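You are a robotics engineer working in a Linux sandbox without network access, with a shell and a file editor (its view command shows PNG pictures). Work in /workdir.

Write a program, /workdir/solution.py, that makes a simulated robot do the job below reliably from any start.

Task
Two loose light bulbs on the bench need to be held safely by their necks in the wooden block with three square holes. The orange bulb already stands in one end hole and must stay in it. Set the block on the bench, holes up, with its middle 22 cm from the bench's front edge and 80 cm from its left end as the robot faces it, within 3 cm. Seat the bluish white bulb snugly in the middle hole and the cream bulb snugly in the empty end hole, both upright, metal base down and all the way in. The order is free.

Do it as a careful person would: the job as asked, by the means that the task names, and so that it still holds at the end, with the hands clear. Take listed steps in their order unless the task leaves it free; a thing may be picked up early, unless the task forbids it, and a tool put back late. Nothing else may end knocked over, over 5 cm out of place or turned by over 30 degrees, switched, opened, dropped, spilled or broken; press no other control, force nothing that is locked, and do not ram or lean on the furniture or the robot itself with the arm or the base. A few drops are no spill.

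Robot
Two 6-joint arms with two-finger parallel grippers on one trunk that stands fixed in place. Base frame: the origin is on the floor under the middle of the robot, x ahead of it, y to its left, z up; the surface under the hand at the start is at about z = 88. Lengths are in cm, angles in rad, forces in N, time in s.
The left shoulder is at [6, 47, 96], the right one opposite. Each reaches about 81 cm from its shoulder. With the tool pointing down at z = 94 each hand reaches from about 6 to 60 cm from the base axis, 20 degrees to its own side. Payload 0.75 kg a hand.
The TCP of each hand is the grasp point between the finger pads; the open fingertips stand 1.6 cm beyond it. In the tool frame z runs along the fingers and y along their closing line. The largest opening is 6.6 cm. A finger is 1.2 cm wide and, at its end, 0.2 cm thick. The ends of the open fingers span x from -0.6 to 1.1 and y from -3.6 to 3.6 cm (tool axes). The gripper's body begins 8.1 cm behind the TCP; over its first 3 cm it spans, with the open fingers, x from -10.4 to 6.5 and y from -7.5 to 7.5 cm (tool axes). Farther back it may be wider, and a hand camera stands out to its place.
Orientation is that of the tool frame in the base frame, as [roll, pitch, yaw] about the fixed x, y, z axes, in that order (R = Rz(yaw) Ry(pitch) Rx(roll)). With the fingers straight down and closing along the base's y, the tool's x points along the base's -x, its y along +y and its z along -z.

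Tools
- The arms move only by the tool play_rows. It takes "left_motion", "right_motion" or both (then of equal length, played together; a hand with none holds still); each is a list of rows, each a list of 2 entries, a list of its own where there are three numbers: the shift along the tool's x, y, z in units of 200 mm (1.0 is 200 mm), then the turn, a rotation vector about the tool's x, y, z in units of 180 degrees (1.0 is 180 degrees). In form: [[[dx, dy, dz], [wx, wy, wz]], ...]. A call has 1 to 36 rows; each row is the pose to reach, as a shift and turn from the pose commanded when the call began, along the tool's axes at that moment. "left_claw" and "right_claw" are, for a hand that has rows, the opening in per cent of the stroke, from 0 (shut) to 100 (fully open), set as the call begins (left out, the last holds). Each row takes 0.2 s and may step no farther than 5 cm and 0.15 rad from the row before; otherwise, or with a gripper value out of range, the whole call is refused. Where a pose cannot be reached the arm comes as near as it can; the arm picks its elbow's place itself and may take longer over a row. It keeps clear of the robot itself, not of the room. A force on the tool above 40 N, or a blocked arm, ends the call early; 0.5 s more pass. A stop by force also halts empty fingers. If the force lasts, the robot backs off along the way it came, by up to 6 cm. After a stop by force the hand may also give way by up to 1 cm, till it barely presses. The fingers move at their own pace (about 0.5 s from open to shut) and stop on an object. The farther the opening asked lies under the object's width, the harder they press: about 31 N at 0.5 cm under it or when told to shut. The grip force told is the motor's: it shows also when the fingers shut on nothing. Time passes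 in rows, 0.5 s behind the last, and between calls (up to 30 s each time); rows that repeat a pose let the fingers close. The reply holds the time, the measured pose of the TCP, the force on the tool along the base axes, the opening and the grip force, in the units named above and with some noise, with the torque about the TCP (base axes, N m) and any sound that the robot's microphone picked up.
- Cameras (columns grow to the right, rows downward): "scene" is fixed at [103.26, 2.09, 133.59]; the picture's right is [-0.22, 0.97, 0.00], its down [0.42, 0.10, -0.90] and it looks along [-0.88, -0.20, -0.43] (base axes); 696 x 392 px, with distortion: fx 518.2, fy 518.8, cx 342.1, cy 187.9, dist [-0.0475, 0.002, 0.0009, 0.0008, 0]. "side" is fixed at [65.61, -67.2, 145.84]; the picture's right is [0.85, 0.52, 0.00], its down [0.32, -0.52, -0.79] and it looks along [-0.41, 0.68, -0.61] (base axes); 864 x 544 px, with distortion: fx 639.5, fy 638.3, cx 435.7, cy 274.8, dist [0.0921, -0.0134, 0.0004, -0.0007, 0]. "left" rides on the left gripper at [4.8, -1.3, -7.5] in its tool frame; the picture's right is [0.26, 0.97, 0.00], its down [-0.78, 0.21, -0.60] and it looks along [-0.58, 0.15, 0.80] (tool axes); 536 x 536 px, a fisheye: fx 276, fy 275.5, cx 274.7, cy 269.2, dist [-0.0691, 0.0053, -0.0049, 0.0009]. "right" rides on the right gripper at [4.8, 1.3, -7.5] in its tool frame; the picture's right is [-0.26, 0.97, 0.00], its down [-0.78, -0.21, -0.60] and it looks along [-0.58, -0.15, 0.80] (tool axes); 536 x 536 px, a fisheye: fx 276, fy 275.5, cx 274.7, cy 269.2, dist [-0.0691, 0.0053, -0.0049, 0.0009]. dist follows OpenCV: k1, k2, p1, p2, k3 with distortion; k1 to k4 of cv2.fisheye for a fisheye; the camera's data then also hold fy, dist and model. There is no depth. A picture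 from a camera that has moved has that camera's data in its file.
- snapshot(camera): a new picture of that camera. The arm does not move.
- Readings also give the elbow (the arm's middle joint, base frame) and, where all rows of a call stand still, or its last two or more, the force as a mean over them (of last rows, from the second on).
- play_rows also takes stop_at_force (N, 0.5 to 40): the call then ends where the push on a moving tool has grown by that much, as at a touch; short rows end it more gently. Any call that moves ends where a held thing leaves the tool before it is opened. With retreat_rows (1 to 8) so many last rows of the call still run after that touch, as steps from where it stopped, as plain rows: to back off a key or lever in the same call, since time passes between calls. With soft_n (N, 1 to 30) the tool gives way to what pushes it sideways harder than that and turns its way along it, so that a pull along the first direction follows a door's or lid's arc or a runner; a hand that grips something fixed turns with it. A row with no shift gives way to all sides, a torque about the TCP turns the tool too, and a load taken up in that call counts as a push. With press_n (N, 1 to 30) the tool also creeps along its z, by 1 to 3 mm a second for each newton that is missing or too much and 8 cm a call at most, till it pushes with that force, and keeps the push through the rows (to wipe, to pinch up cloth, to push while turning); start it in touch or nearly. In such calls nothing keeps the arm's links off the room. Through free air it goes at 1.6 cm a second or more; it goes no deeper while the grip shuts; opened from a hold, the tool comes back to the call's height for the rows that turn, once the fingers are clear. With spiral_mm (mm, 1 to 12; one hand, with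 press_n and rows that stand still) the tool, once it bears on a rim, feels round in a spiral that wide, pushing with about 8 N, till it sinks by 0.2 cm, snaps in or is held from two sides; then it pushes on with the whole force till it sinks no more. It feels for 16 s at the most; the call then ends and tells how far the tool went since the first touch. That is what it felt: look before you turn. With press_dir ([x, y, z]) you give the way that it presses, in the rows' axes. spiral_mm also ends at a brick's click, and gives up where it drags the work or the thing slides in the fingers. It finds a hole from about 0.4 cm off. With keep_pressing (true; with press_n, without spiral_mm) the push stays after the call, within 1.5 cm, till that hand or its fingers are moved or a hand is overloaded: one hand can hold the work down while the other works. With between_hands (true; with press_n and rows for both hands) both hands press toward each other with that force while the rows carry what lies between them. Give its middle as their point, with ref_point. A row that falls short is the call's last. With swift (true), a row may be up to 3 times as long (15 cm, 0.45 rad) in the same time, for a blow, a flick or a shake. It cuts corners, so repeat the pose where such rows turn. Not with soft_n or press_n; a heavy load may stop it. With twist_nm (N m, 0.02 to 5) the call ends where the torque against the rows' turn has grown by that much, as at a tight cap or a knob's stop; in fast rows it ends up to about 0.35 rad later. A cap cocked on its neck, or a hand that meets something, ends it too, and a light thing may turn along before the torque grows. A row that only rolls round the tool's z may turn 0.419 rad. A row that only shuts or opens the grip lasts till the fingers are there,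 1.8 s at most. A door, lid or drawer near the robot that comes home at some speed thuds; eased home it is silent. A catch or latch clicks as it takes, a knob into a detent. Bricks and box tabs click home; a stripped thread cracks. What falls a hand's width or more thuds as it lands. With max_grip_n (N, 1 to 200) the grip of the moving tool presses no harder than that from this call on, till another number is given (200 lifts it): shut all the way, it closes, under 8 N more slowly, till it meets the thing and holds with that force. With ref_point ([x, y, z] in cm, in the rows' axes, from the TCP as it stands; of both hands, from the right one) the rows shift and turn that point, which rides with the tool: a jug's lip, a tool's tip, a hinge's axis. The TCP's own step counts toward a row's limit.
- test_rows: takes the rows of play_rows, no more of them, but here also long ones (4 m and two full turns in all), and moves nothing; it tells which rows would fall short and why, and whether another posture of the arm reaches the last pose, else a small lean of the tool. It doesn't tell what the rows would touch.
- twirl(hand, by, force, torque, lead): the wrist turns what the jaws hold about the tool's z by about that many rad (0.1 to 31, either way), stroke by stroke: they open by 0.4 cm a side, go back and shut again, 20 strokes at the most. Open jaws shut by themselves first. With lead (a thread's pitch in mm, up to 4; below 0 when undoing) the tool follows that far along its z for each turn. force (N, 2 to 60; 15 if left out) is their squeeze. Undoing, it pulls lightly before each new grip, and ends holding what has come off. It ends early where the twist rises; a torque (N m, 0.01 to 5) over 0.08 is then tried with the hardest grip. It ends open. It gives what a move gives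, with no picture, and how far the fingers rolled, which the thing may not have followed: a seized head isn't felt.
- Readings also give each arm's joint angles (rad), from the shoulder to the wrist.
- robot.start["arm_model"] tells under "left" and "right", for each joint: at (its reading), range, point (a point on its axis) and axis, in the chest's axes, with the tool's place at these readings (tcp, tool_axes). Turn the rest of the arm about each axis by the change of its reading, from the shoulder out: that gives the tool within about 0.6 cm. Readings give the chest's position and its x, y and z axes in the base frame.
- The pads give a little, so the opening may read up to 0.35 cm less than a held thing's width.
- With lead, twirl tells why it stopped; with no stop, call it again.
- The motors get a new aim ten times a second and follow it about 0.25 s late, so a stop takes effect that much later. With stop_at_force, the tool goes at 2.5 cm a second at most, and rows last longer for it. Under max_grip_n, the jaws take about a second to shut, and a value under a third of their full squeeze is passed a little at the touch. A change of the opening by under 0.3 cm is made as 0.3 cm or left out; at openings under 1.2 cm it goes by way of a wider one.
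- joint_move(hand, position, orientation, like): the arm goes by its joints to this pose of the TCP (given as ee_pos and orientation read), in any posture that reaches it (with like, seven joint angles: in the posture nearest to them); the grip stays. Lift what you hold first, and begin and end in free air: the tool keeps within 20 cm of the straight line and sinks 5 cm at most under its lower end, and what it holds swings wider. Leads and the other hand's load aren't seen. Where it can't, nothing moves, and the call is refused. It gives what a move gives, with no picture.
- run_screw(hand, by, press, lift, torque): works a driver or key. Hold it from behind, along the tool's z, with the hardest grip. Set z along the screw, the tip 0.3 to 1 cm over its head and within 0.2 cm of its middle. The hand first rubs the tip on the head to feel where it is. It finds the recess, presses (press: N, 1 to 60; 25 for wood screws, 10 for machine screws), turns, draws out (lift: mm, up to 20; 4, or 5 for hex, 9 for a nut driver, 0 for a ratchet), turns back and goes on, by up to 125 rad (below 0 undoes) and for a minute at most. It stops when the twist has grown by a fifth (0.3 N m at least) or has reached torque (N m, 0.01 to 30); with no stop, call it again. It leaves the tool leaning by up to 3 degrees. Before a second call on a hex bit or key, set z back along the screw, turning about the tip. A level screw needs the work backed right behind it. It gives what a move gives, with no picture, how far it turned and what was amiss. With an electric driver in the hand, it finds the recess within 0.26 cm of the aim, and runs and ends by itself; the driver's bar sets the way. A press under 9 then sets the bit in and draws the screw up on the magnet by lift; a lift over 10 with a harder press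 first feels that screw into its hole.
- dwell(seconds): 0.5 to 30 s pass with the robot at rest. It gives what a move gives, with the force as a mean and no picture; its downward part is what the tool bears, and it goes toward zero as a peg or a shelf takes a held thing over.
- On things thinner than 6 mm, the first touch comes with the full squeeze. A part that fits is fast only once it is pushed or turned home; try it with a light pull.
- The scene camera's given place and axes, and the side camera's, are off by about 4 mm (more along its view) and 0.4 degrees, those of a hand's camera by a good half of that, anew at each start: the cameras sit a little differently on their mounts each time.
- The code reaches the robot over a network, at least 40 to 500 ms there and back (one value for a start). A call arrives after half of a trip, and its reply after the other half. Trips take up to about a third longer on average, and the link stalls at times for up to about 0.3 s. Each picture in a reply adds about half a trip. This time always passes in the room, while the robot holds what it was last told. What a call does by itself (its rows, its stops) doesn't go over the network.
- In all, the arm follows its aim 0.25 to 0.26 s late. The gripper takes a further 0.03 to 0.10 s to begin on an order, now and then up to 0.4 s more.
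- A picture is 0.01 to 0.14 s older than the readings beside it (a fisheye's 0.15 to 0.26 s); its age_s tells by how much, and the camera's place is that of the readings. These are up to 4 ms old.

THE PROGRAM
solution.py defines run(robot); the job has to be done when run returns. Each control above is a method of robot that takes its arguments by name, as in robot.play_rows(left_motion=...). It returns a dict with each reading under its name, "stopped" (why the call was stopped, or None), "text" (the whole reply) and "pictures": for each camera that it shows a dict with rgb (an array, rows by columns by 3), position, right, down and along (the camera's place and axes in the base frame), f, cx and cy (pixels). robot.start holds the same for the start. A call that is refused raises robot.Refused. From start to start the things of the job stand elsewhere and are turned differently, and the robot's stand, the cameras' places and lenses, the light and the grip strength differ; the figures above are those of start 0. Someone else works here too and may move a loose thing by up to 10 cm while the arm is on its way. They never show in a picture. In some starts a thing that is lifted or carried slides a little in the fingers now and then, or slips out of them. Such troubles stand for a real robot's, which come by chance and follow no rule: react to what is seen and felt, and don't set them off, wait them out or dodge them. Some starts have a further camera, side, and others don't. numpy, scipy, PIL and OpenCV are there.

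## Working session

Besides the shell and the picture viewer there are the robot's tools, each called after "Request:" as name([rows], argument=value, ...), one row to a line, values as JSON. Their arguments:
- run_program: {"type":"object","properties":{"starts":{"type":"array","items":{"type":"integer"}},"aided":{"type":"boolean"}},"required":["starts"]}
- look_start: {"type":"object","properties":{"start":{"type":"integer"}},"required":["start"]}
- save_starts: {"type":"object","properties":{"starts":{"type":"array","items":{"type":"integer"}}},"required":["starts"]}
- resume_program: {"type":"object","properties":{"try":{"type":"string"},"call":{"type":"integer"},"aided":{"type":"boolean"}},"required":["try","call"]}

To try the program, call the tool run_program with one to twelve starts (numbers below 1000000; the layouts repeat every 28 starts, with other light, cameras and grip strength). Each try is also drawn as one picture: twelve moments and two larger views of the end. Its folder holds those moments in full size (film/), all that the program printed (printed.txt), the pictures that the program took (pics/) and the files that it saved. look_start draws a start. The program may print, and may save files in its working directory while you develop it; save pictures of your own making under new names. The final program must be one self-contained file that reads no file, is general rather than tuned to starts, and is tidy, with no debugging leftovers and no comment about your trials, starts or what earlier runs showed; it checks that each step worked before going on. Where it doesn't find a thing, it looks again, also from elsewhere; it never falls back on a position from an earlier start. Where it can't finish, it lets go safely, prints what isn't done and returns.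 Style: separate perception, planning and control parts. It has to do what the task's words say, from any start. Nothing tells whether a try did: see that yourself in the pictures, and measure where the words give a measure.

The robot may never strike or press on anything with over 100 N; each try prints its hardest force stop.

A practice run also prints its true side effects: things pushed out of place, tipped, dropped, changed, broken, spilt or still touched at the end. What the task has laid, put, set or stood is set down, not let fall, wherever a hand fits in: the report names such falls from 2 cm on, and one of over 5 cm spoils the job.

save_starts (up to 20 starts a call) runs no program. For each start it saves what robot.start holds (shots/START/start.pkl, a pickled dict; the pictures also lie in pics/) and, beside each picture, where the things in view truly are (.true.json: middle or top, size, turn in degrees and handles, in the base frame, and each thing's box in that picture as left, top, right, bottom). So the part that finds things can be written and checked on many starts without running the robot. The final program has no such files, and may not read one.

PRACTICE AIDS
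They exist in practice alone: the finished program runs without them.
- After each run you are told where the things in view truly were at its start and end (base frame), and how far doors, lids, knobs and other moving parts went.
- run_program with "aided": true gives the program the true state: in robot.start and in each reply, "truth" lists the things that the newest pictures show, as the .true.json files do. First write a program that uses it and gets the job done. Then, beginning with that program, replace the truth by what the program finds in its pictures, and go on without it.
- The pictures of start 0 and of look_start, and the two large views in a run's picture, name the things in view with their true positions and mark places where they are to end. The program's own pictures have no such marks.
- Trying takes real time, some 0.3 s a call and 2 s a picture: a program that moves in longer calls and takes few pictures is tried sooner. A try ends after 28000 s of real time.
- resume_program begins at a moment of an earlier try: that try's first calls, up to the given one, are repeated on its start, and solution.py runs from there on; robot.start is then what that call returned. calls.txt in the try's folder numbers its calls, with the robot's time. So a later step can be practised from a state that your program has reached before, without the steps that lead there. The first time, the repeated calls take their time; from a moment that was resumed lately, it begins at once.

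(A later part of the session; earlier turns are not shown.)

Request:
run_program(starts=[11,7,1,2,3,13], aided=true)

```text
start 11: the program ran to its end; ended at 300 s after 195 calls; force stops 0; side effects: none; picture: runs/014_start11/film.png
truly, at the start (base frame, cm): bulb holding block middle [59.8, -11.3, 89.4], turned 90.0 degrees; repair bench top top [73.0, -10.0, 88.0], turned -90.0 degrees; daylight bulb middle [42.2, 17.4, 93.3], turned 108.0 degrees; middle bulb block hole top [59.8, -11.3, 88.5], turned 90.0 degrees; warm white bulb middle [49.5, -17.1, 93.3], turned -174.0 degrees; right bulb block hole top [59.8, -19.3, 88.5], turned 90.0 degrees; amber bulb middle [59.8, -3.3, 93.8], turned 90.0 degrees; cartridge fuse middle [66.2, 5.0, 89.0], turned 78.0 degrees; battery drawer middle [51.9, -10.0, 75.7], slid to 0.0 (shut 0.0, open 36.0); voltage test pen middle [65.7, 21.3, 88.8], turned -90.0 degrees
truly, at the end (base frame, cm): bulb holding block middle [57.0, -0.4, 89.4], turned 75.0 degrees; repair bench top top [73.0, -10.0, 88.0], turned -90.0 degrees; daylight bulb middle [57.3, -0.4, 93.8], turned 54.0 degrees; middle bulb block hole top [57.0, -0.4, 88.5], turned 75.0 degrees; warm white bulb middle [55.1, -8.0, 93.8], turned -153.0 degrees; right bulb block hole top [54.9, -8.1, 88.5], turned 75.0 degrees; penlight cell middle [50.0, 56.0, 88.6], turned 170.0 degrees; remote battery bay spring contact middle [51.6, 63.0, 90.8], slid to -0.0 (shut 0.0, open 0.8); guest room remote middle [54.0, 63.0, 89.2], turned -90.0 degrees; guest room remote power key middle [60.8, 63.0, 89.9], slid to -0.0 (shut 0.0, open 0.3); hand tool drawer middle [51.9, 46.0, 75.7], slid to 0.0 (shut 0.0, open 36.0); sponge middle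 [46.0, 74.5, 89.6]; guest room smoke alarm test key middle [68.5, 50.0, 91.1], slid to -0.0 (shut 0.0, open 0.3); voltage test pen switch middle [65.7, 26.2, 89.9], turned to -20.0 degrees (shut -20.0, open 20.0); left hinge screw head middle [39.0, -80.5, 93.5], turned to 0.0 degrees (shut 0.0, open 360.0); remote tester switch middle [57.2, 72.5, 91.9], turned to -20.0 degrees (shut -20.0, open 20.0)
truly, parts that move: battery drawer slides from 0 (shut) to 360 (open) mm: 0 at the start, 0 to 0 on the way, 0 at the end; voltage test pen switch turns from -20 (shut) to 20 (open) degrees: -20 at the start, -20 to -20 on the way, -20 at the end; hand tool drawer slides from 0 (shut) to 360 (open) mm: 0 at the start, 0 to 0 on the way, 0 at the end; guest room remote power key slides from 0 (shut) to 3 (open) mm: -0 at the start, -0 to -0 on the way, -0 at the end; guest room smoke alarm test key slides from 0 (shut) to 3 (open) mm: -0 at the start, -0 to -0 on the way, -0 at the end; remote tester switch turns from -20 (shut) to 20 (open) degrees: -20 at the start, -20 to -20 on the way, -20 at the end; remote battery bay spring contact slides from 0 (shut) to 8 (open) mm: -0 at the start, -0 to -0 on the way, -0 at the end; fuse tester switch turns from -20 (shut) to 20 (open) degrees: -20 at the start, -20 to -20 on the way, -20 at the end
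Planning anew: not seen where expected: bluish.
Planning anew: not seen where expected: bluish.
Planning anew: not seen where expected: bluish.
Planning anew: not seen where expected: bluish.
Done: the bulbs are seated and the block is at its place.

start 7: the program ran to its end; ended at 394 s after 191 calls; force stops 0; side effects: none; picture: runs/014_start7/film.png
truly, at the start (base frame, cm): bulb holding block middle [60.2, -22.6, 89.4], turned 90.0 degrees; repair bench top top [68.0, -5.0, 88.0], turned -90.0 degrees; daylight bulb middle [41.5, 7.7, 93.3], turned -79.0 degrees; middle bulb block hole top [60.2, -22.6, 88.5], turned 90.0 degrees; warm white bulb middle [44.4, -29.7, 93.3], turned -140.0 degrees; right bulb block hole top [60.2, -30.6, 88.5], turned 90.0 degrees; amber bulb middle [60.2, -14.6, 93.8], turned 90.0 degrees; battery drawer middle [46.9, -5.0, 75.7], slid to 0.0 (shut 0.0, open 36.0); cartridge fuse middle [67.6, 10.0, 89.0], turned 78.0 degrees; cartridge fuse middle [68.6, 0.0, 89.0], turned 98.0 degrees
truly, at the end (base frame, cm): bulb holding block middle [52.6, 4.9, 89.4], turned 90.0 degrees; repair bench top top [68.0, -5.0, 88.0], turned -90.0 degrees; daylight bulb middle [52.6, 5.0, 93.8], turned 60.0 degrees; middle bulb block hole top [52.6, 4.9, 88.5], turned 90.0 degrees; warm white bulb middle [52.5, -3.1, 93.8], turned -135.0 degrees; right bulb block hole top [52.6, -3.1, 88.5], turned 90.0 degrees; penlight cell middle [45.0, 61.0, 88.6], turned 170.0 degrees; left hinge screw head middle [34.0, -75.5, 93.5], turned to 0.0 degrees (shut 0.0, open 360.0); guest room remote middle [49.0, 68.0, 89.2], turned -90.0 degrees; left hinge screw middle [34.0, -75.5, 92.2], slid to 0.0 (shut 0.0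, open 1.6); guest room smoke alarm test key middle [63.5, 55.0, 91.1], slid to -0.0 (shut 0.0, open 0.3); amber bulb middle [52.7, 12.9, 93.8], turned 90.0 degrees; hand tool drawer middle [46.9, 51.0, 75.7], slid to 0.0 (shut 0.0, open 36.0); dead battery tub middle [59.7, -66.5, 91.8], turned 90.0 degrees; sleeved wire splice middle [67.5, -37.0, 88.3], turned 85.0 degrees; smoke alarm battery bay spring contact middle [68.2, 52.5, 92.1], slid to -0.0 (shut 0.0, open 0.6)
truly, parts that move: battery drawer slides from 0 (shut) to 360 (open) mm: 0 at the start, 0 to 0 on the way, 0 at the end; left hinge screw head turns from 0 (shut) to 360 (open) degrees: 0 at the start, 0 to 0 on the way, 0 at the end; terminal drawer slides from 0 (shut) to 360 (open) mm: 0 at the start, 0 to 0 on the way, 0 at the end; middle hinge screw head turns from 0 (shut) to 360 (open) degrees: 0 at the start, 0 to 0 on the way, 0 at the end; middle hinge screw slides from 0 (shut) to 16 (open) mm: 0 at the start, 0 to 0 on the way, 0 at the end; voltage test pen switch turns from -20 (shut) to 20 (open) degrees: -20 at the start, -20 to -20 on the way, -20 at the end; hand tool drawer slides from 0 (shut) to 360 (open) mm: 0 at the start, 0 to 0 on the way, 0 at the end; remote battery bay spring contact slides from 0 (shut) to 8 (open) mm: -0 at the start, -0 to -0 on the way, -0 at the end
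Planning anew: elsewhere than planned for: orange.
Planning anew: elsewhere than planned for: orange.
Done: the bulbs are seated and the block is at its place.

start 1: the program ran to its end; ended at 455 s after 242 calls; force stops 0; side effects: none; picture: runs/014_start1/film.png
truly, at the start (base frame, cm): bulb holding block middle [45.8, -7.2, 89.4], turned 90.0 degrees; repair bench top top [63.0, -5.0, 88.0], turned -90.0 degrees; daylight bulb middle [43.0, 21.3, 93.3], turned 131.0 degrees; middle bulb block hole top [45.8, -7.2, 88.5], turned 90.0 degrees; warm white bulb middle [32.8, -24.1, 93.3], turned 81.0 degrees; right bulb block hole top [45.8, -15.2, 88.5], turned 90.0 degrees; amber bulb middle [45.8, 0.8, 93.8], turned 90.0 degrees; cartridge fuse middle [55.5, 10.0, 89.0], turned 78.0 degrees; cartridge fuse middle [56.5, 0.0, 89.0], turned 98.0 degrees; cable lug middle [56.5, -16.4, 88.6], turned 99.0 degrees; voltage test pen middle [55.0, 26.3, 88.8], turned -90.0 degrees; battery drawer middle [41.9, -5.0, 75.7], slid to 0.0 (shut 0.0, open 36.0); voltage test pen switch middle [55.0, 31.2, 89.9], turned to -20.0 degrees (shut -20.0, open 20.0); cable lug middle [61.0, -15.2, 88.6], turned 92.0 degrees; fuse tester switch middle [64.0, -0.5, 91.5], turned to -20.0 degrees (shut -20.0, open 20.0); cable lug middle [65.5, -14.0, 88.6], turned 85.0 degrees
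truly, at the end (base frame, cm): bulb holding block middle [47.1, 5.1, 89.4], turned 90.0 degrees; repair bench top top [63.0, -5.0, 88.0], turned -90.0 degrees; daylight bulb middle [47.2, 5.0, 93.8], turned -127.0 degrees; middle bulb block hole top [47.1, 5.1, 88.5], turned 90.0 degrees; warm white bulb middle [47.1, -3.0, 93.8], turned 117.0 degrees; right bulb block hole top [47.1, -2.9, 88.5], turned 90.0 degrees; penlight cell middle [40.0, 61.0, 88.6], turned 170.0 degrees; voltage test pen switch middle [55.0, 31.3, 89.9], turned to -20.0 degrees (shut -20.0, open 20.0); remote battery bay spring contact middle [41.6, 68.0, 90.8], slid to -0.0 (shut 0.0, open 0.8); voltage test pen middle [55.0, 26.3, 88.8], turned -90.0 degrees; guest room smoke alarm test key middle [58.5, 55.0, 91.1], slid to -0.0 (shut 0.0, open 0.3); guest room remote middle [44.0, 68.0, 89.2], turned -90.0 degrees; amber bulb middle [47.0, 13.1, 93.8], turned 90.0 degrees; smoke alarm battery bay spring contact middle [63.2, 52.5, 92.1], slid to -0.0 (shut 0.0, open 0.6); sleeved wire splice middle [62.5, -37.0, 88.3], turned 85.0 degrees; guest room remote power key middle [50.8, 68.0, 89.9], slid to -0.0 (shut 0.0, open 0.3)
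truly, parts that move: battery drawer slides from 0 (shut) to 360 (open) mm: 0 at the start, 0 to 0 on the way, 0 at the end; voltage test pen switch turns from -20 (shut) to 20 (open) degrees: -20 at the start, -20 to -20 on the way, -20 at the end; fuse tester switch turns from -20 (shut) to 20 (open) degrees: -20 at the start, -20 to -20 on the way, -20 at the end; left hinge screw head turns from 0 (shut) to 360 (open) degrees: 0 at the start, 0 to 0 on the way, 0 at the end; left hinge screw slides from 0 (shut) to 16 (open) mm: 0 at the start, 0 to 0 on the way, 0 at the end; guest room hair dryer reset key slides from 0 (shut) to 3 (open) mm: -0 at the start, -0 to -0 on the way, -0 at the end; guest room smoke alarm test key slides from 0 (shut) to 3 (open) mm: -0 at the start, -0 to -0 on the way, -0 at the end; terminal drawer slides from 0 (shut) to 360 (open) mm: 0 at the start, 0 to 0 on the way, 0 at the end
Planning anew: elsewhere than planned for: bluish.
Planning anew: elsewhere than planned for: bluish.
Done: the bulbs are seated and the block is at its place.

start 2: the program ran to its end; ended at 226 s after 135 calls; force stops 0; side effects: none; picture: runs/014_start2/film.png
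truly, at the start (base frame, cm): bulb holding block middle [57.5, -14.2, 89.4], turned 90.0 degrees; repair bench top top [68.0, -10.0, 88.0], turned -90.0 degrees; daylight bulb middle [45.9, 3.5, 93.3], turned -44.0 degrees; middle bulb block hole top [57.5, -14.2, 88.5], turned 90.0 degrees; warm white bulb middle [43.2, -31.7, 93.3], turned 21.0 degrees; right bulb block hole top [57.5, -22.2, 88.5], turned 90.0 degrees; amber bulb middle [57.5, -6.2, 93.8], turned 90.0 degrees; battery drawer middle [46.9, -10.0, 75.7], slid to 0.0 (shut 0.0, open 36.0); cartridge fuse middle [66.7, 5.0, 89.0], turned 78.0 degrees; cable lug middle [67.7, -21.4, 88.6], turned 99.0 degrees; cartridge fuse middle [67.7, -5.0, 89.0], turned 98.0 degrees; sleeved wire splice middle [67.5, -42.0, 88.3], turned 85.0 degrees
truly, at the end (base frame, cm): bulb holding block middle [52.0, -0.1, 89.4], turned 90.0 degrees; repair bench top top [68.0, -10.0, 88.0], turned -90.0 degrees; daylight bulb middle [51.8, -0.1, 93.8], turned -34.0 degrees; middle bulb block hole top [52.0, -0.1, 88.5], turned 90.0 degrees; warm white bulb middle [52.0, -8.1, 93.8], turned 27.0 degrees; right bulb block hole top [52.0, -8.1, 88.5], turned 90.0 degrees; penlight cell middle [45.0, 56.0, 88.6], turned 170.0 degrees; remote battery bay spring contact middle [46.6, 63.0, 90.8], slid to -0.0 (shut 0.0, open 0.8); guest room remote middle [49.0, 63.0, 89.2], turned -90.0 degrees; guest room remote power key middle [55.8, 63.0, 89.9], slid to -0.0 (shut 0.0, open 0.3); hand tool drawer middle [46.9, 46.0, 75.7], slid to 0.0 (shut 0.0, open 36.0); sponge middle [41.0, 74.5, 89.6]; remote tester switch middle [52.2, 72.5, 91.9], turned to -20.0 degrees (shut -20.0, open 20.0); sleeved wire splice middle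 [67.5, -42.0, 88.3], turned 85.0 degrees; left hinge screw head middle [34.0, -80.5, 93.5], turned to 0.0 degrees (shut 0.0, open 360.0); amber bulb middle [52.1, 7.9, 93.8], turned 90.0 degrees
truly, parts that move: battery drawer slides from 0 (shut) to 360 (open) mm: 0 at the start, 0 to 0 on the way, 0 at the end; left hinge screw head turns from 0 (shut) to 360 (open) degrees: 0 at the start, 0 to 0 on the way, 0 at the end; left hinge screw slides from 0 (shut) to 16 (open) mm: 0 at the start, 0 to 0 on the way, 0 at the end; fuse tester switch turns from -20 (shut) to 20 (open) degrees: -20 at the start, -20 to -20 on the way, -20 at the end; voltage test pen switch turns from -20 (shut) to 20 (open) degrees: -20 at the start, -20 to -20 on the way, -20 at the end; hand tool drawer slides from 0 (shut) to 360 (open) mm: 0 at the start, 0 to 0 on the way, 0 at the end; remote battery bay spring contact slides from 0 (shut) to 8 (open) mm: -0 at the start, -0 to -0 on the way, -0 at the end; remote tester switch turns from -20 (shut) to 20 (open) degrees: -20 at the start, -20 to -20 on the way, -20 at the end
Done: the bulbs are seated and the block is at its place.

start 3: the program ran to its end; ended at 201 s after 136 calls; force stops 0; side effects: none; picture: runs/014_start3/film.png
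truly, at the start (base frame, cm): bulb holding block middle [50.5, -16.3, 89.4], turned 90.0 degrees; repair bench top top [63.0, -5.0, 88.0], turned -90.0 degrees; daylight bulb middle [35.4, 26.3, 93.3], turned 119.0 degrees; middle bulb block hole top [50.5, -16.3, 88.5], turned 90.0 degrees; warm white bulb middle [31.9, -19.5, 93.3], turned 49.0 degrees; right bulb block hole top [50.5, -24.3, 88.5], turned 90.0 degrees; amber bulb middle [50.5, -8.3, 93.8], turned 90.0 degrees; battery drawer middle [41.9, -5.0, 75.7], slid to 0.0 (shut 0.0, open 36.0); cartridge fuse middle [62.5, 10.0, 89.0], turned 78.0 degrees; cable lug middle [63.5, -16.4, 88.6], turned 99.0 degrees; cartridge fuse middle [63.5, 0.0, 89.0], turned 98.0 degrees; voltage test pen middle [62.0, 26.3, 88.8], turned -90.0 degrees; sleeved wire splice middle [62.5, -37.0, 88.3], turned 85.0 degrees; cable lug middle [68.0, -15.2, 88.6], turned 92.0 degrees
truly, at the end (base frame, cm): bulb holding block middle [47.5, 4.6, 89.4], turned 74.0 degrees; repair bench top top [63.0, -5.0, 88.0], turned -90.0 degrees; daylight bulb middle [47.5, 4.5, 93.8], turned 47.0 degrees; middle bulb block hole top [47.5, 4.6, 88.5], turned 74.0 degrees; warm white bulb middle [45.3, -3.1, 93.8], turned 103.0 degrees; right bulb block hole top [45.3, -3.1, 88.5], turned 74.0 degrees; penlight cell middle [40.0, 61.0, 88.6], turned 170.0 degrees; guest room smoke alarm test key middle [58.5, 55.0, 91.1], slid to -0.0 (shut 0.0, open 0.3); guest room remote middle [44.0, 68.0, 89.2], turned -90.0 degrees; smoke alarm battery bay spring contact middle [63.2, 52.5, 92.1], slid to -0.0 (shut 0.0, open 0.6); sleeved wire splice middle [62.5, -37.0, 88.3], turned 85.0 degrees; voltage test pen switch middle [62.0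, 31.2, 89.9], turned to -20.0 degrees (shut -20.0, open 20.0); amber bulb middle [49.6, 12.3, 93.8], turned 74.0 degrees; left hinge screw head middle [29.0, -75.5, 93.5], turned to 0.0 degrees (shut 0.0, open 360.0); dead battery tub middle [54.7, -66.5, 91.8], turned 90.0 degrees; left hinge screw middle [29.0, -75.5, 92.2], slid to 0.0 (shut 0.0, open 1.6)
truly, parts that move: battery drawer slides from 0 (shut) to 360 (open) mm: 0 at the start, 0 to 0 on the way, 0 at the end; left hinge screw head turns from 0 (shut) to 360 (open) degrees: 0 at the start, 0 to 0 on the way, 0 at the end; left hinge screw slides from 0 (shut) to 16 (open) mm: 0 at the start, 0 to 0 on the way, 0 at the end; terminal drawer slides from 0 (shut) to 360 (open) mm: 0 at the start, 0 to 0 on the way, 0 at the end; hand tool drawer slides from 0 (shut) to 360 (open) mm: 0 at the start, 0 to 0 on the way, 0 at the end; guest room smoke alarm test key slides from 0 (shut) to 3 (open) mm: -0 at the start, -0 to -0 on the way, -0 at the end; middle hinge screw head turns from 0 (shut) to 360 (open) degrees: 0 at the start, 0 to 0 on the way, 0 at the end; middle hinge screw slides from 0 (shut) to 16 (open) mm: 0 at the start, 0 to 0 on the way, 0 at the end
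Done: the bulbs are seated and the block is at its place.

start 13: the program ran to its end; ended at 234 s after 150 calls; force stops 0; side effects: none; picture: runs/014_start13/film.png
truly, at the start (base frame, cm): bulb holding block middle [56.3, -26.9, 89.4], turned 90.0 degrees; repair bench top top [63.0, -15.0, 88.0], turned -90.0 degrees; daylight bulb middle [41.5, 12.6, 93.3], turned 166.0 degrees; middle bulb block hole top [56.3, -26.9, 88.5], turned 90.0 degrees; warm white bulb middle [33.3, -29.8, 93.3], turned -92.0 degrees; right bulb block hole top [56.3, -34.9, 88.5], turned 90.0 degrees; penlight cell middle [40.0, 51.0, 88.6], turned 170.0 degrees; remote battery bay spring contact middle [41.6, 58.0, 90.8], slid to -0.0 (shut 0.0, open 0.8); guest room remote middle [44.0, 58.0, 89.2], turned -90.0 degrees; guest room remote power key middle [50.8, 58.0, 89.9], slid to -0.0 (shut 0.0, open 0.3); amber bulb middle [56.3, -18.9, 93.8], turned 90.0 degrees; guest room smoke alarm test key middle [58.5, 45.0, 91.1], slid to -0.0 (shut 0.0, open 0.3); remote tester switch middle [47.2, 67.5, 91.9], turned to -20.0 degrees (shut -20.0, open 20.0); smoke alarm battery bay spring contact middle [63.2, 42.5, 92.1], slid to -0.0 (shut 0.0, open 0.6); guest room smoke alarm middle [62.0, 45.0, 89.9], turned -90.0 degrees; sponge middle [36.0, 69.5, 89.6]
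truly, at the end (base frame, cm): bulb holding block middle [46.9, -5.0, 89.4], turned 89.0 degrees; repair bench top top [63.0, -15.0, 88.0], turned -90.0 degrees; daylight bulb middle [46.9, -5.0, 93.8], turned -159.0 degrees; middle bulb block hole top [46.9, -5.0, 88.5], turned 89.0 degrees; warm white bulb middle [46.9, -12.9, 93.8], turned -92.0 degrees; right bulb block hole top [46.8, -13.0, 88.5], turned 89.0 degrees; penlight cell middle [40.0, 51.0, 88.6], turned 170.0 degrees; remote battery bay spring contact middle [41.6, 58.0, 90.8], slid to -0.0 (shut 0.0, open 0.8); guest room remote middle [44.0, 58.0, 89.2], turned -90.0 degrees; guest room remote power key middle [50.8, 58.0, 89.9], slid to -0.0 (shut 0.0, open 0.3); guest room smoke alarm test key middle [58.5, 45.0, 91.1], slid to -0.0 (shut 0.0, open 0.3); remote tester switch middle [47.2, 67.5, 91.9], turned to -20.0 degrees (shut -20.0, open 20.0); sponge middle [36.0, 69.5, 89.6]; smoke alarm battery bay spring contact middle [63.2, 42.5, 92.1], slid to -0.0 (shut 0.0, open 0.6); guest room smoke alarm middle [62.0, 45.0, 89.9], turned -90.0 degrees; remote tester middle [50.0, 69.0, 89.7], turned -90.0 degrees
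truly, parts that move: remote battery bay spring contact slides from 0 (shut) to 8 (open) mm: -0 at the start, -0 to -0 on the way, -0 at the end; guest room remote power key slides from 0 (shut) to 3 (open) mm: -0 at the start, -0 to -0 on the way, -0 at the end; guest room smoke alarm test key slides from 0 (shut) to 3 (open) mm: -0 at the start, -0 to -0 on the way, -0 at the end; remote tester switch turns from -20 (shut) to 20 (open) degrees: -20 at the start, -20 to -20 on the way, -20 at the end; smoke alarm battery bay spring contact slides from 0 (shut) to 6 (open) mm: -0 at the start, -0 to -0 on the way, -0 at the end; voltage test pen switch turns from -20 (shut) to 20 (open) degrees: -20 at the start, -20 to -20 on the way, -20 at the end; guest room hair dryer reset key slides from 0 (shut) to 3 (open) mm: -0 at the start, -0 to -0 on the way, -0 at the end; battery drawer slides from 0 (shut) to 360 (open) mm: 0 at the start, 0 to 0 on the way, 0 at the end
Done: the bulbs are seated and the block is at its place.
```

```bash
cd /workdir && python3 summ.py '014_*'; grep -v "moved" runs/014_start11/log.txt | cut -c1-230 | sed -n '1,200p' | grep -n -B6 -A8 TROUBLE | head -120
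```

```text
014_start1 t0 goal[0.1, 0.1] yaw90 z[93.8, 93.8, 93.8] hi[5, 4] DL!L!DLPLPLPDC
      47 T elsewhere than planned for: bluish
      51 T elsewhere than planned for: bluish
014_start2 t0 goal[0.0, -0.1] yaw90 z[93.8, 93.8, 93.8] hi[4, 4] LPLPDC
014_start3 t0 goal[0.5, -0.4] yaw74 z[93.8, 93.8, 93.8] hi[4, 4] DLPLPC
014_start7 t0 goal[0.6, -0.1] yaw90 z[93.8, 93.8, 93.8] hi[4, 4] L!L!LPLPLPDC
      23 T elsewhere than planned for: orange
      31 T elsewhere than planned for: orange
014_start11 t0 goal[0.0, -0.4] yaw75 z[93.8, 93.8, 93.8] hi[4, 4] LPDLP!P!P!P!PC
      126 T not seen where expected: bluish
      141 T not seen where expected: bluish
      155 T not seen where expected: bluish
      165 T not seen where expected: bluish
014_start13 t0 goal[-0.1, 0.0] yaw89 z[93.8, 93.8, 93.8] hi[5, 4] DLPLPC
60-[110   182]   look left 0.6s bl[57.2 -0.3 89.4]y74e[0.2 0.1 0.0]-1 or[59.3 7.4 93.8]e[0.2 0.1 0.0] cr[55.0 -8.0 93.8]e[-0.1 -0.0 0.0] bl[52.4 2.9 94.9]e[0.1 0.2 0.1]  J[-0.9 -0.2 0.2 2.6 -0.2 -3.3] flex[-0.0 0.0 -0.0] inhand[0.24 
61-[113   186]   look left 0.4s bl[57.2 -0.3 89.4]y74e[0.2 0.1 0.0]-1 or[59.3 7.4 93.8]e[0.2 0.1 0.0] bl[57.2 -0.4 97.6]e[0.1 0.1 0.1]  J[-0.9 -0.2 0.2 2.6 -0.2 -3.3] flex[0.0 -0.0 -0.1] inhand[0.21 0.01 -0.51] ax[-0.88 -0.01 -0.47]
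62-[117   190]   look left 0.5s bl[57.1 -0.3 89.4]y74e[0.1 0.1 0.0]-1 or[59.3 7.4 93.8]e[0.2 0.1 0.0] bl[57.0 -0.5 96.9]e[0.1 0.1 0.1]  J[-0.9 -0.2 0.2 2.6 -0.2 -3.3] flex[0.1 -0.0 -0.0] inhand[0.24 -0.05 -0.51] ax[-0.89 -0.01 -0.46]
63-[120   192]   look left 0.5s bl[57.2 -0.3 89.4]y74e[0.2 0.1 0.0]-1 or[59.3 7.4 93.8]e[0.2 0.1 0.0] bl[57.1 -0.4 97.0]e[0.1 0.0 0.1]  J[-0.9 -0.2 0.2 2.6 -0.2 -3.3] flex[0.0 -0.0 -0.0] inhand[0.24 0.02 -0.49] ax[-0.89 -0.00 -0.46]
64-[125   197]   look left 1.6s bl[57.1 -0.3 89.4]y74e[0.1 0.1 0.0]-1 or[59.3 7.4 93.8]e[0.2 0.1 0.0]  J[-0.9 -0.2 0.2 2.6 -0.2 -3.3] flex[0.1 -0.0 -0.1] inhand[0.24 0.02 -0.49] ax[-0.89 -0.00 -0.46]
65-[126   197]   look left 1.8s bl[57.1 -0.3 89.4]y74e[0.1 0.1 0.0]-1 or[59.3 7.4 93.8]e[0.2 0.1 0.0]  J[-0.9 -0.2 0.2 2.6 -0.1 -3.3] flex[0.1 -0.0 -0.0] inhand[0.24 0.02 -0.49] ax[-0.89 -0.00 -0.46]
66:[126   197] TROUBLE not seen where expected: bluish
67-[126   197] RECOVER
68-[128   203] PLAN 0.0s left bluish c5.6 take None to [57.1 -0.3 96.3]
69-[128   203] PUT_BULB
70-[131   206]   look left 0.5s bl[57.1 -0.3 89.4]y74e[0.1 0.1 0.0]-1 or[59.3 7.4 93.8]e[0.2 0.1 0.0] bl[57.0 -0.4 97.8]e[0.2 0.1 0.1]L1  J[-0.9 -0.2 0.2 2.6 -0.2 -3.3] flex[0.1 -0.0 0.0] inhand[0.25 -0.00 -0.49] ax[-0.89 -0.01 -0.46
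71-[135   209]   look left 0.5s bl[57.1 -0.3 89.4]y74e[0.1 0.1 0.0]-1 or[59.3 7.4 93.8]e[0.2 0.1 0.0] bl[57.2 -0.2 96.9]l1e[0.1 0.1 0.0]  J[-0.9 -0.2 0.2 2.6 -0.1 -3.3] flex[0.1 -0.0 -0.1] inhand[0.26 -0.03 -0.52] ax[-0.89 -0.01 -0.4
72-[140   214]   look left 1.8s bl[57.1 -0.3 89.4]y74e[0.1 0.1 0.0]-1 or[59.3 7.4 93.8]e[0.2 0.1 0.0]  J[-0.9 -0.2 0.2 2.6 -0.1 -3.3] flex[0.1 -0.0 -0.0] inhand[0.26 -0.03 -0.52] ax[-0.89 -0.01 -0.46]
73-[141   214]   look left 1.8s bl[57.1 -0.3 89.4]y74e[0.1 0.1 0.0]-1 or[59.3 7.4 93.8]e[0.2 0.1 0.0]  J[-0.9 -0.2 0.2 2.6 -0.1 -3.3] flex[0.1 -0.0 -0.0] inhand[0.26 -0.03 -0.52] ax[-0.89 -0.01 -0.46]
74:[141   214] TROUBLE not seen where expected: bluish
75-[141   214] RECOVER
76-[143   221] PLAN 0.1s left bluish c6.0 take None to [57.1 -0.3 96.3]
77-[143   221] PUT_BULB
78-[146   223]   look left 0.4s bl[57.1 -0.3 89.4]y74e[0.1 0.1 0.0]-1 or[59.3 7.4 93.8]e[0.2 0.1 0.0] bl[57.0 -0.2 97.6]e[0.1 0.2 0.0]L1  J[-0.9 -0.2 0.2 2.6 -0.1 -3.3] flex[0.0 -0.0 -0.0] inhand[0.23 -0.03 -0.52] ax[-0.88 -0.01 -0.4
79-[150   227]   look left 0.4s bl[57.1 -0.3 89.4]y74e[0.1 0.1 0.0]-1 or[59.3 7.4 93.8]e[0.2 0.1 0.0] bl[57.2 -0.3 97.2]e[0.1 0.1 0.1]L1  J[-0.9 -0.2 0.2 2.6 -0.1 -3.3] flex[0.0 -0.0 -0.0] inhand[0.23 -0.02 -0.52] ax[-0.88 -0.01 -0.4
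80-[154   231]   look left 1.4s bl[57.1 -0.3 89.4]y74e[0.1 0.1 0.0]-1 or[59.3 7.4 93.8]e[0.2 0.1 0.0]  J[-0.9 -0.2 0.2 2.6 -0.1 -3.3] flex[0.1 -0.0 0.0] inhand[0.23 -0.02 -0.52] ax[-0.88 -0.01 -0.47]
81-[155   231]   look left 1.6s bl[57.1 -0.3 89.4]y74e[0.1 0.1 0.0]-1 or[59.3 7.4 93.8]e[0.2 0.1 0.0]  J[-0.9 -0.2 0.2 2.6 -0.1 -3.3] flex[0.1 -0.0 -0.0] inhand[0.23 -0.02 -0.52] ax[-0.88 -0.01 -0.47]
82:[155   231] TROUBLE not seen where expected: bluish
83-[155   231] RECOVER
84-[157   237] PLAN 0.1s left bluish c6.0 take None to [57.1 -0.3 96.3]
85-[157   237] PUT_BULB
86-[160   239]   look left 0.5s bl[57.1 -0.3 89.4]y74e[0.1 0.1 0.0]-1 or[59.3 7.4 93.8]e[0.2 0.1 0.0] bl[56.9 -0.4 97.7]e[0.1 0.1 0.0]L1  J[-0.9 -0.2 0.2 2.6 -0.1 -3.3] flex[0.0 -0.0 -0.0] inhand[0.24 -0.03 -0.53] ax[-0.88 -0.01 -0.4
87-[164   243]   look left 1.6s bl[57.1 -0.3 89.4]y74e[0.1 0.1 0.0]-1 or[59.3 7.4 93.8]e[0.2 0.1 0.0]  J[-0.9 -0.2 0.2 2.6 -0.1 -3.3] flex[0.0 -0.0 0.1] inhand[0.24 -0.03 -0.53] ax[-0.88 -0.01 -0.47]
88-[165   243]   look left 1.8s bl[57.1 -0.3 89.4]y74e[0.1 0.1 0.0]-1 or[59.3 7.4 93.8]e[0.2 0.1 0.0]  J[-0.9 -0.2 0.2 2.6 -0.1 -3.3] flex[0.0 -0.0 -0.0] inhand[0.24 -0.03 -0.53] ax[-0.88 -0.01 -0.47]
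89:[165   243] TROUBLE not seen where expected: bluish
90-[165   243] RECOVER
91-[167   249] PLAN 0.8s left bluish c6.1 take None to [57.1 -0.3 96.3]
92-[167   249] PUT_BULB
93-[170   252]   look left 0.6s bl[57.1 -0.3 89.4]y74e[0.1 0.1 0.0]-1 or[59.3 7.4 93.8]e[0.2 0.1 0.0] bl[57.2 -0.2 97.8]e[0.1 0.2 0.1]L1  J[-0.9 -0.2 0.2 2.6 -0.1 -3.3] flex[0.0 -0.0 0.0] inhand[0.27 -0.03 -0.51] ax[-0.88 -0.01 -0.47
94-[172   254]   look left 0.5s bl[57.1 -0.3 89.4]y74e[0.1 0.1 0.0]-1 or[59.3 7.4 93.8]e[0.2 0.1 0.0] bl[57.1 -0.2 97.0]e[0.1 0.2 0.1]  J[-0.9 -0.2 0.2 2.6 -0.1 -3.3] flex[0.0 -0.0 -0.0] inhand[0.24 -0.00 -0.51] ax[-0.89 -0.01 -0.47]
95-[177   259]   look left 1.8s bl[57.1 -0.3 89.4]y74e[0.1 0.1 0.0]-1 or[59.3 7.4 93.8]e[0.2 0.1 0.0]  J[-0.9 -0.2 0.2 2.6 -0.1 -3.3] flex[0.1 -0.0 -0.1] inhand[0.24 -0.00 -0.51] ax[-0.89 -0.01 -0.47]
96-[178   259]   look left 0.5s bl[57.1 -0.3 89.4]y74e[0.1 0.1 0.0]-1 or[59.3 7.4 93.8]e[0.2 0.1 0.0] bl[57.1 -0.2 95.1]l1e[0.0 0.1 0.0]  J[-0.9 -0.2 0.2 2.6 -0.1 -3.3] flex[0.1 -0.0 -0.0] inhand[0.30 -0.03 -0.49] ax[-0.89 -0.00 -0.4
97-[181   264]   look left 0.5s bl[57.1 -0.3 89.4]y74e[0.1 0.1 0.0]-1 or[59.3 7.4 93.8]e[0.2 0.1 0.0] bl[57.3 -0.3 93.9]e[0.1 0.1 0.1]L1  J[-0.9 -0.2 0.2 2.6 -0.1 -3.2] flex[0.1 -0.0 -0.0] inhand[0.23 -0.00 -0.51] ax[-0.89 -0.01 -0.4
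```

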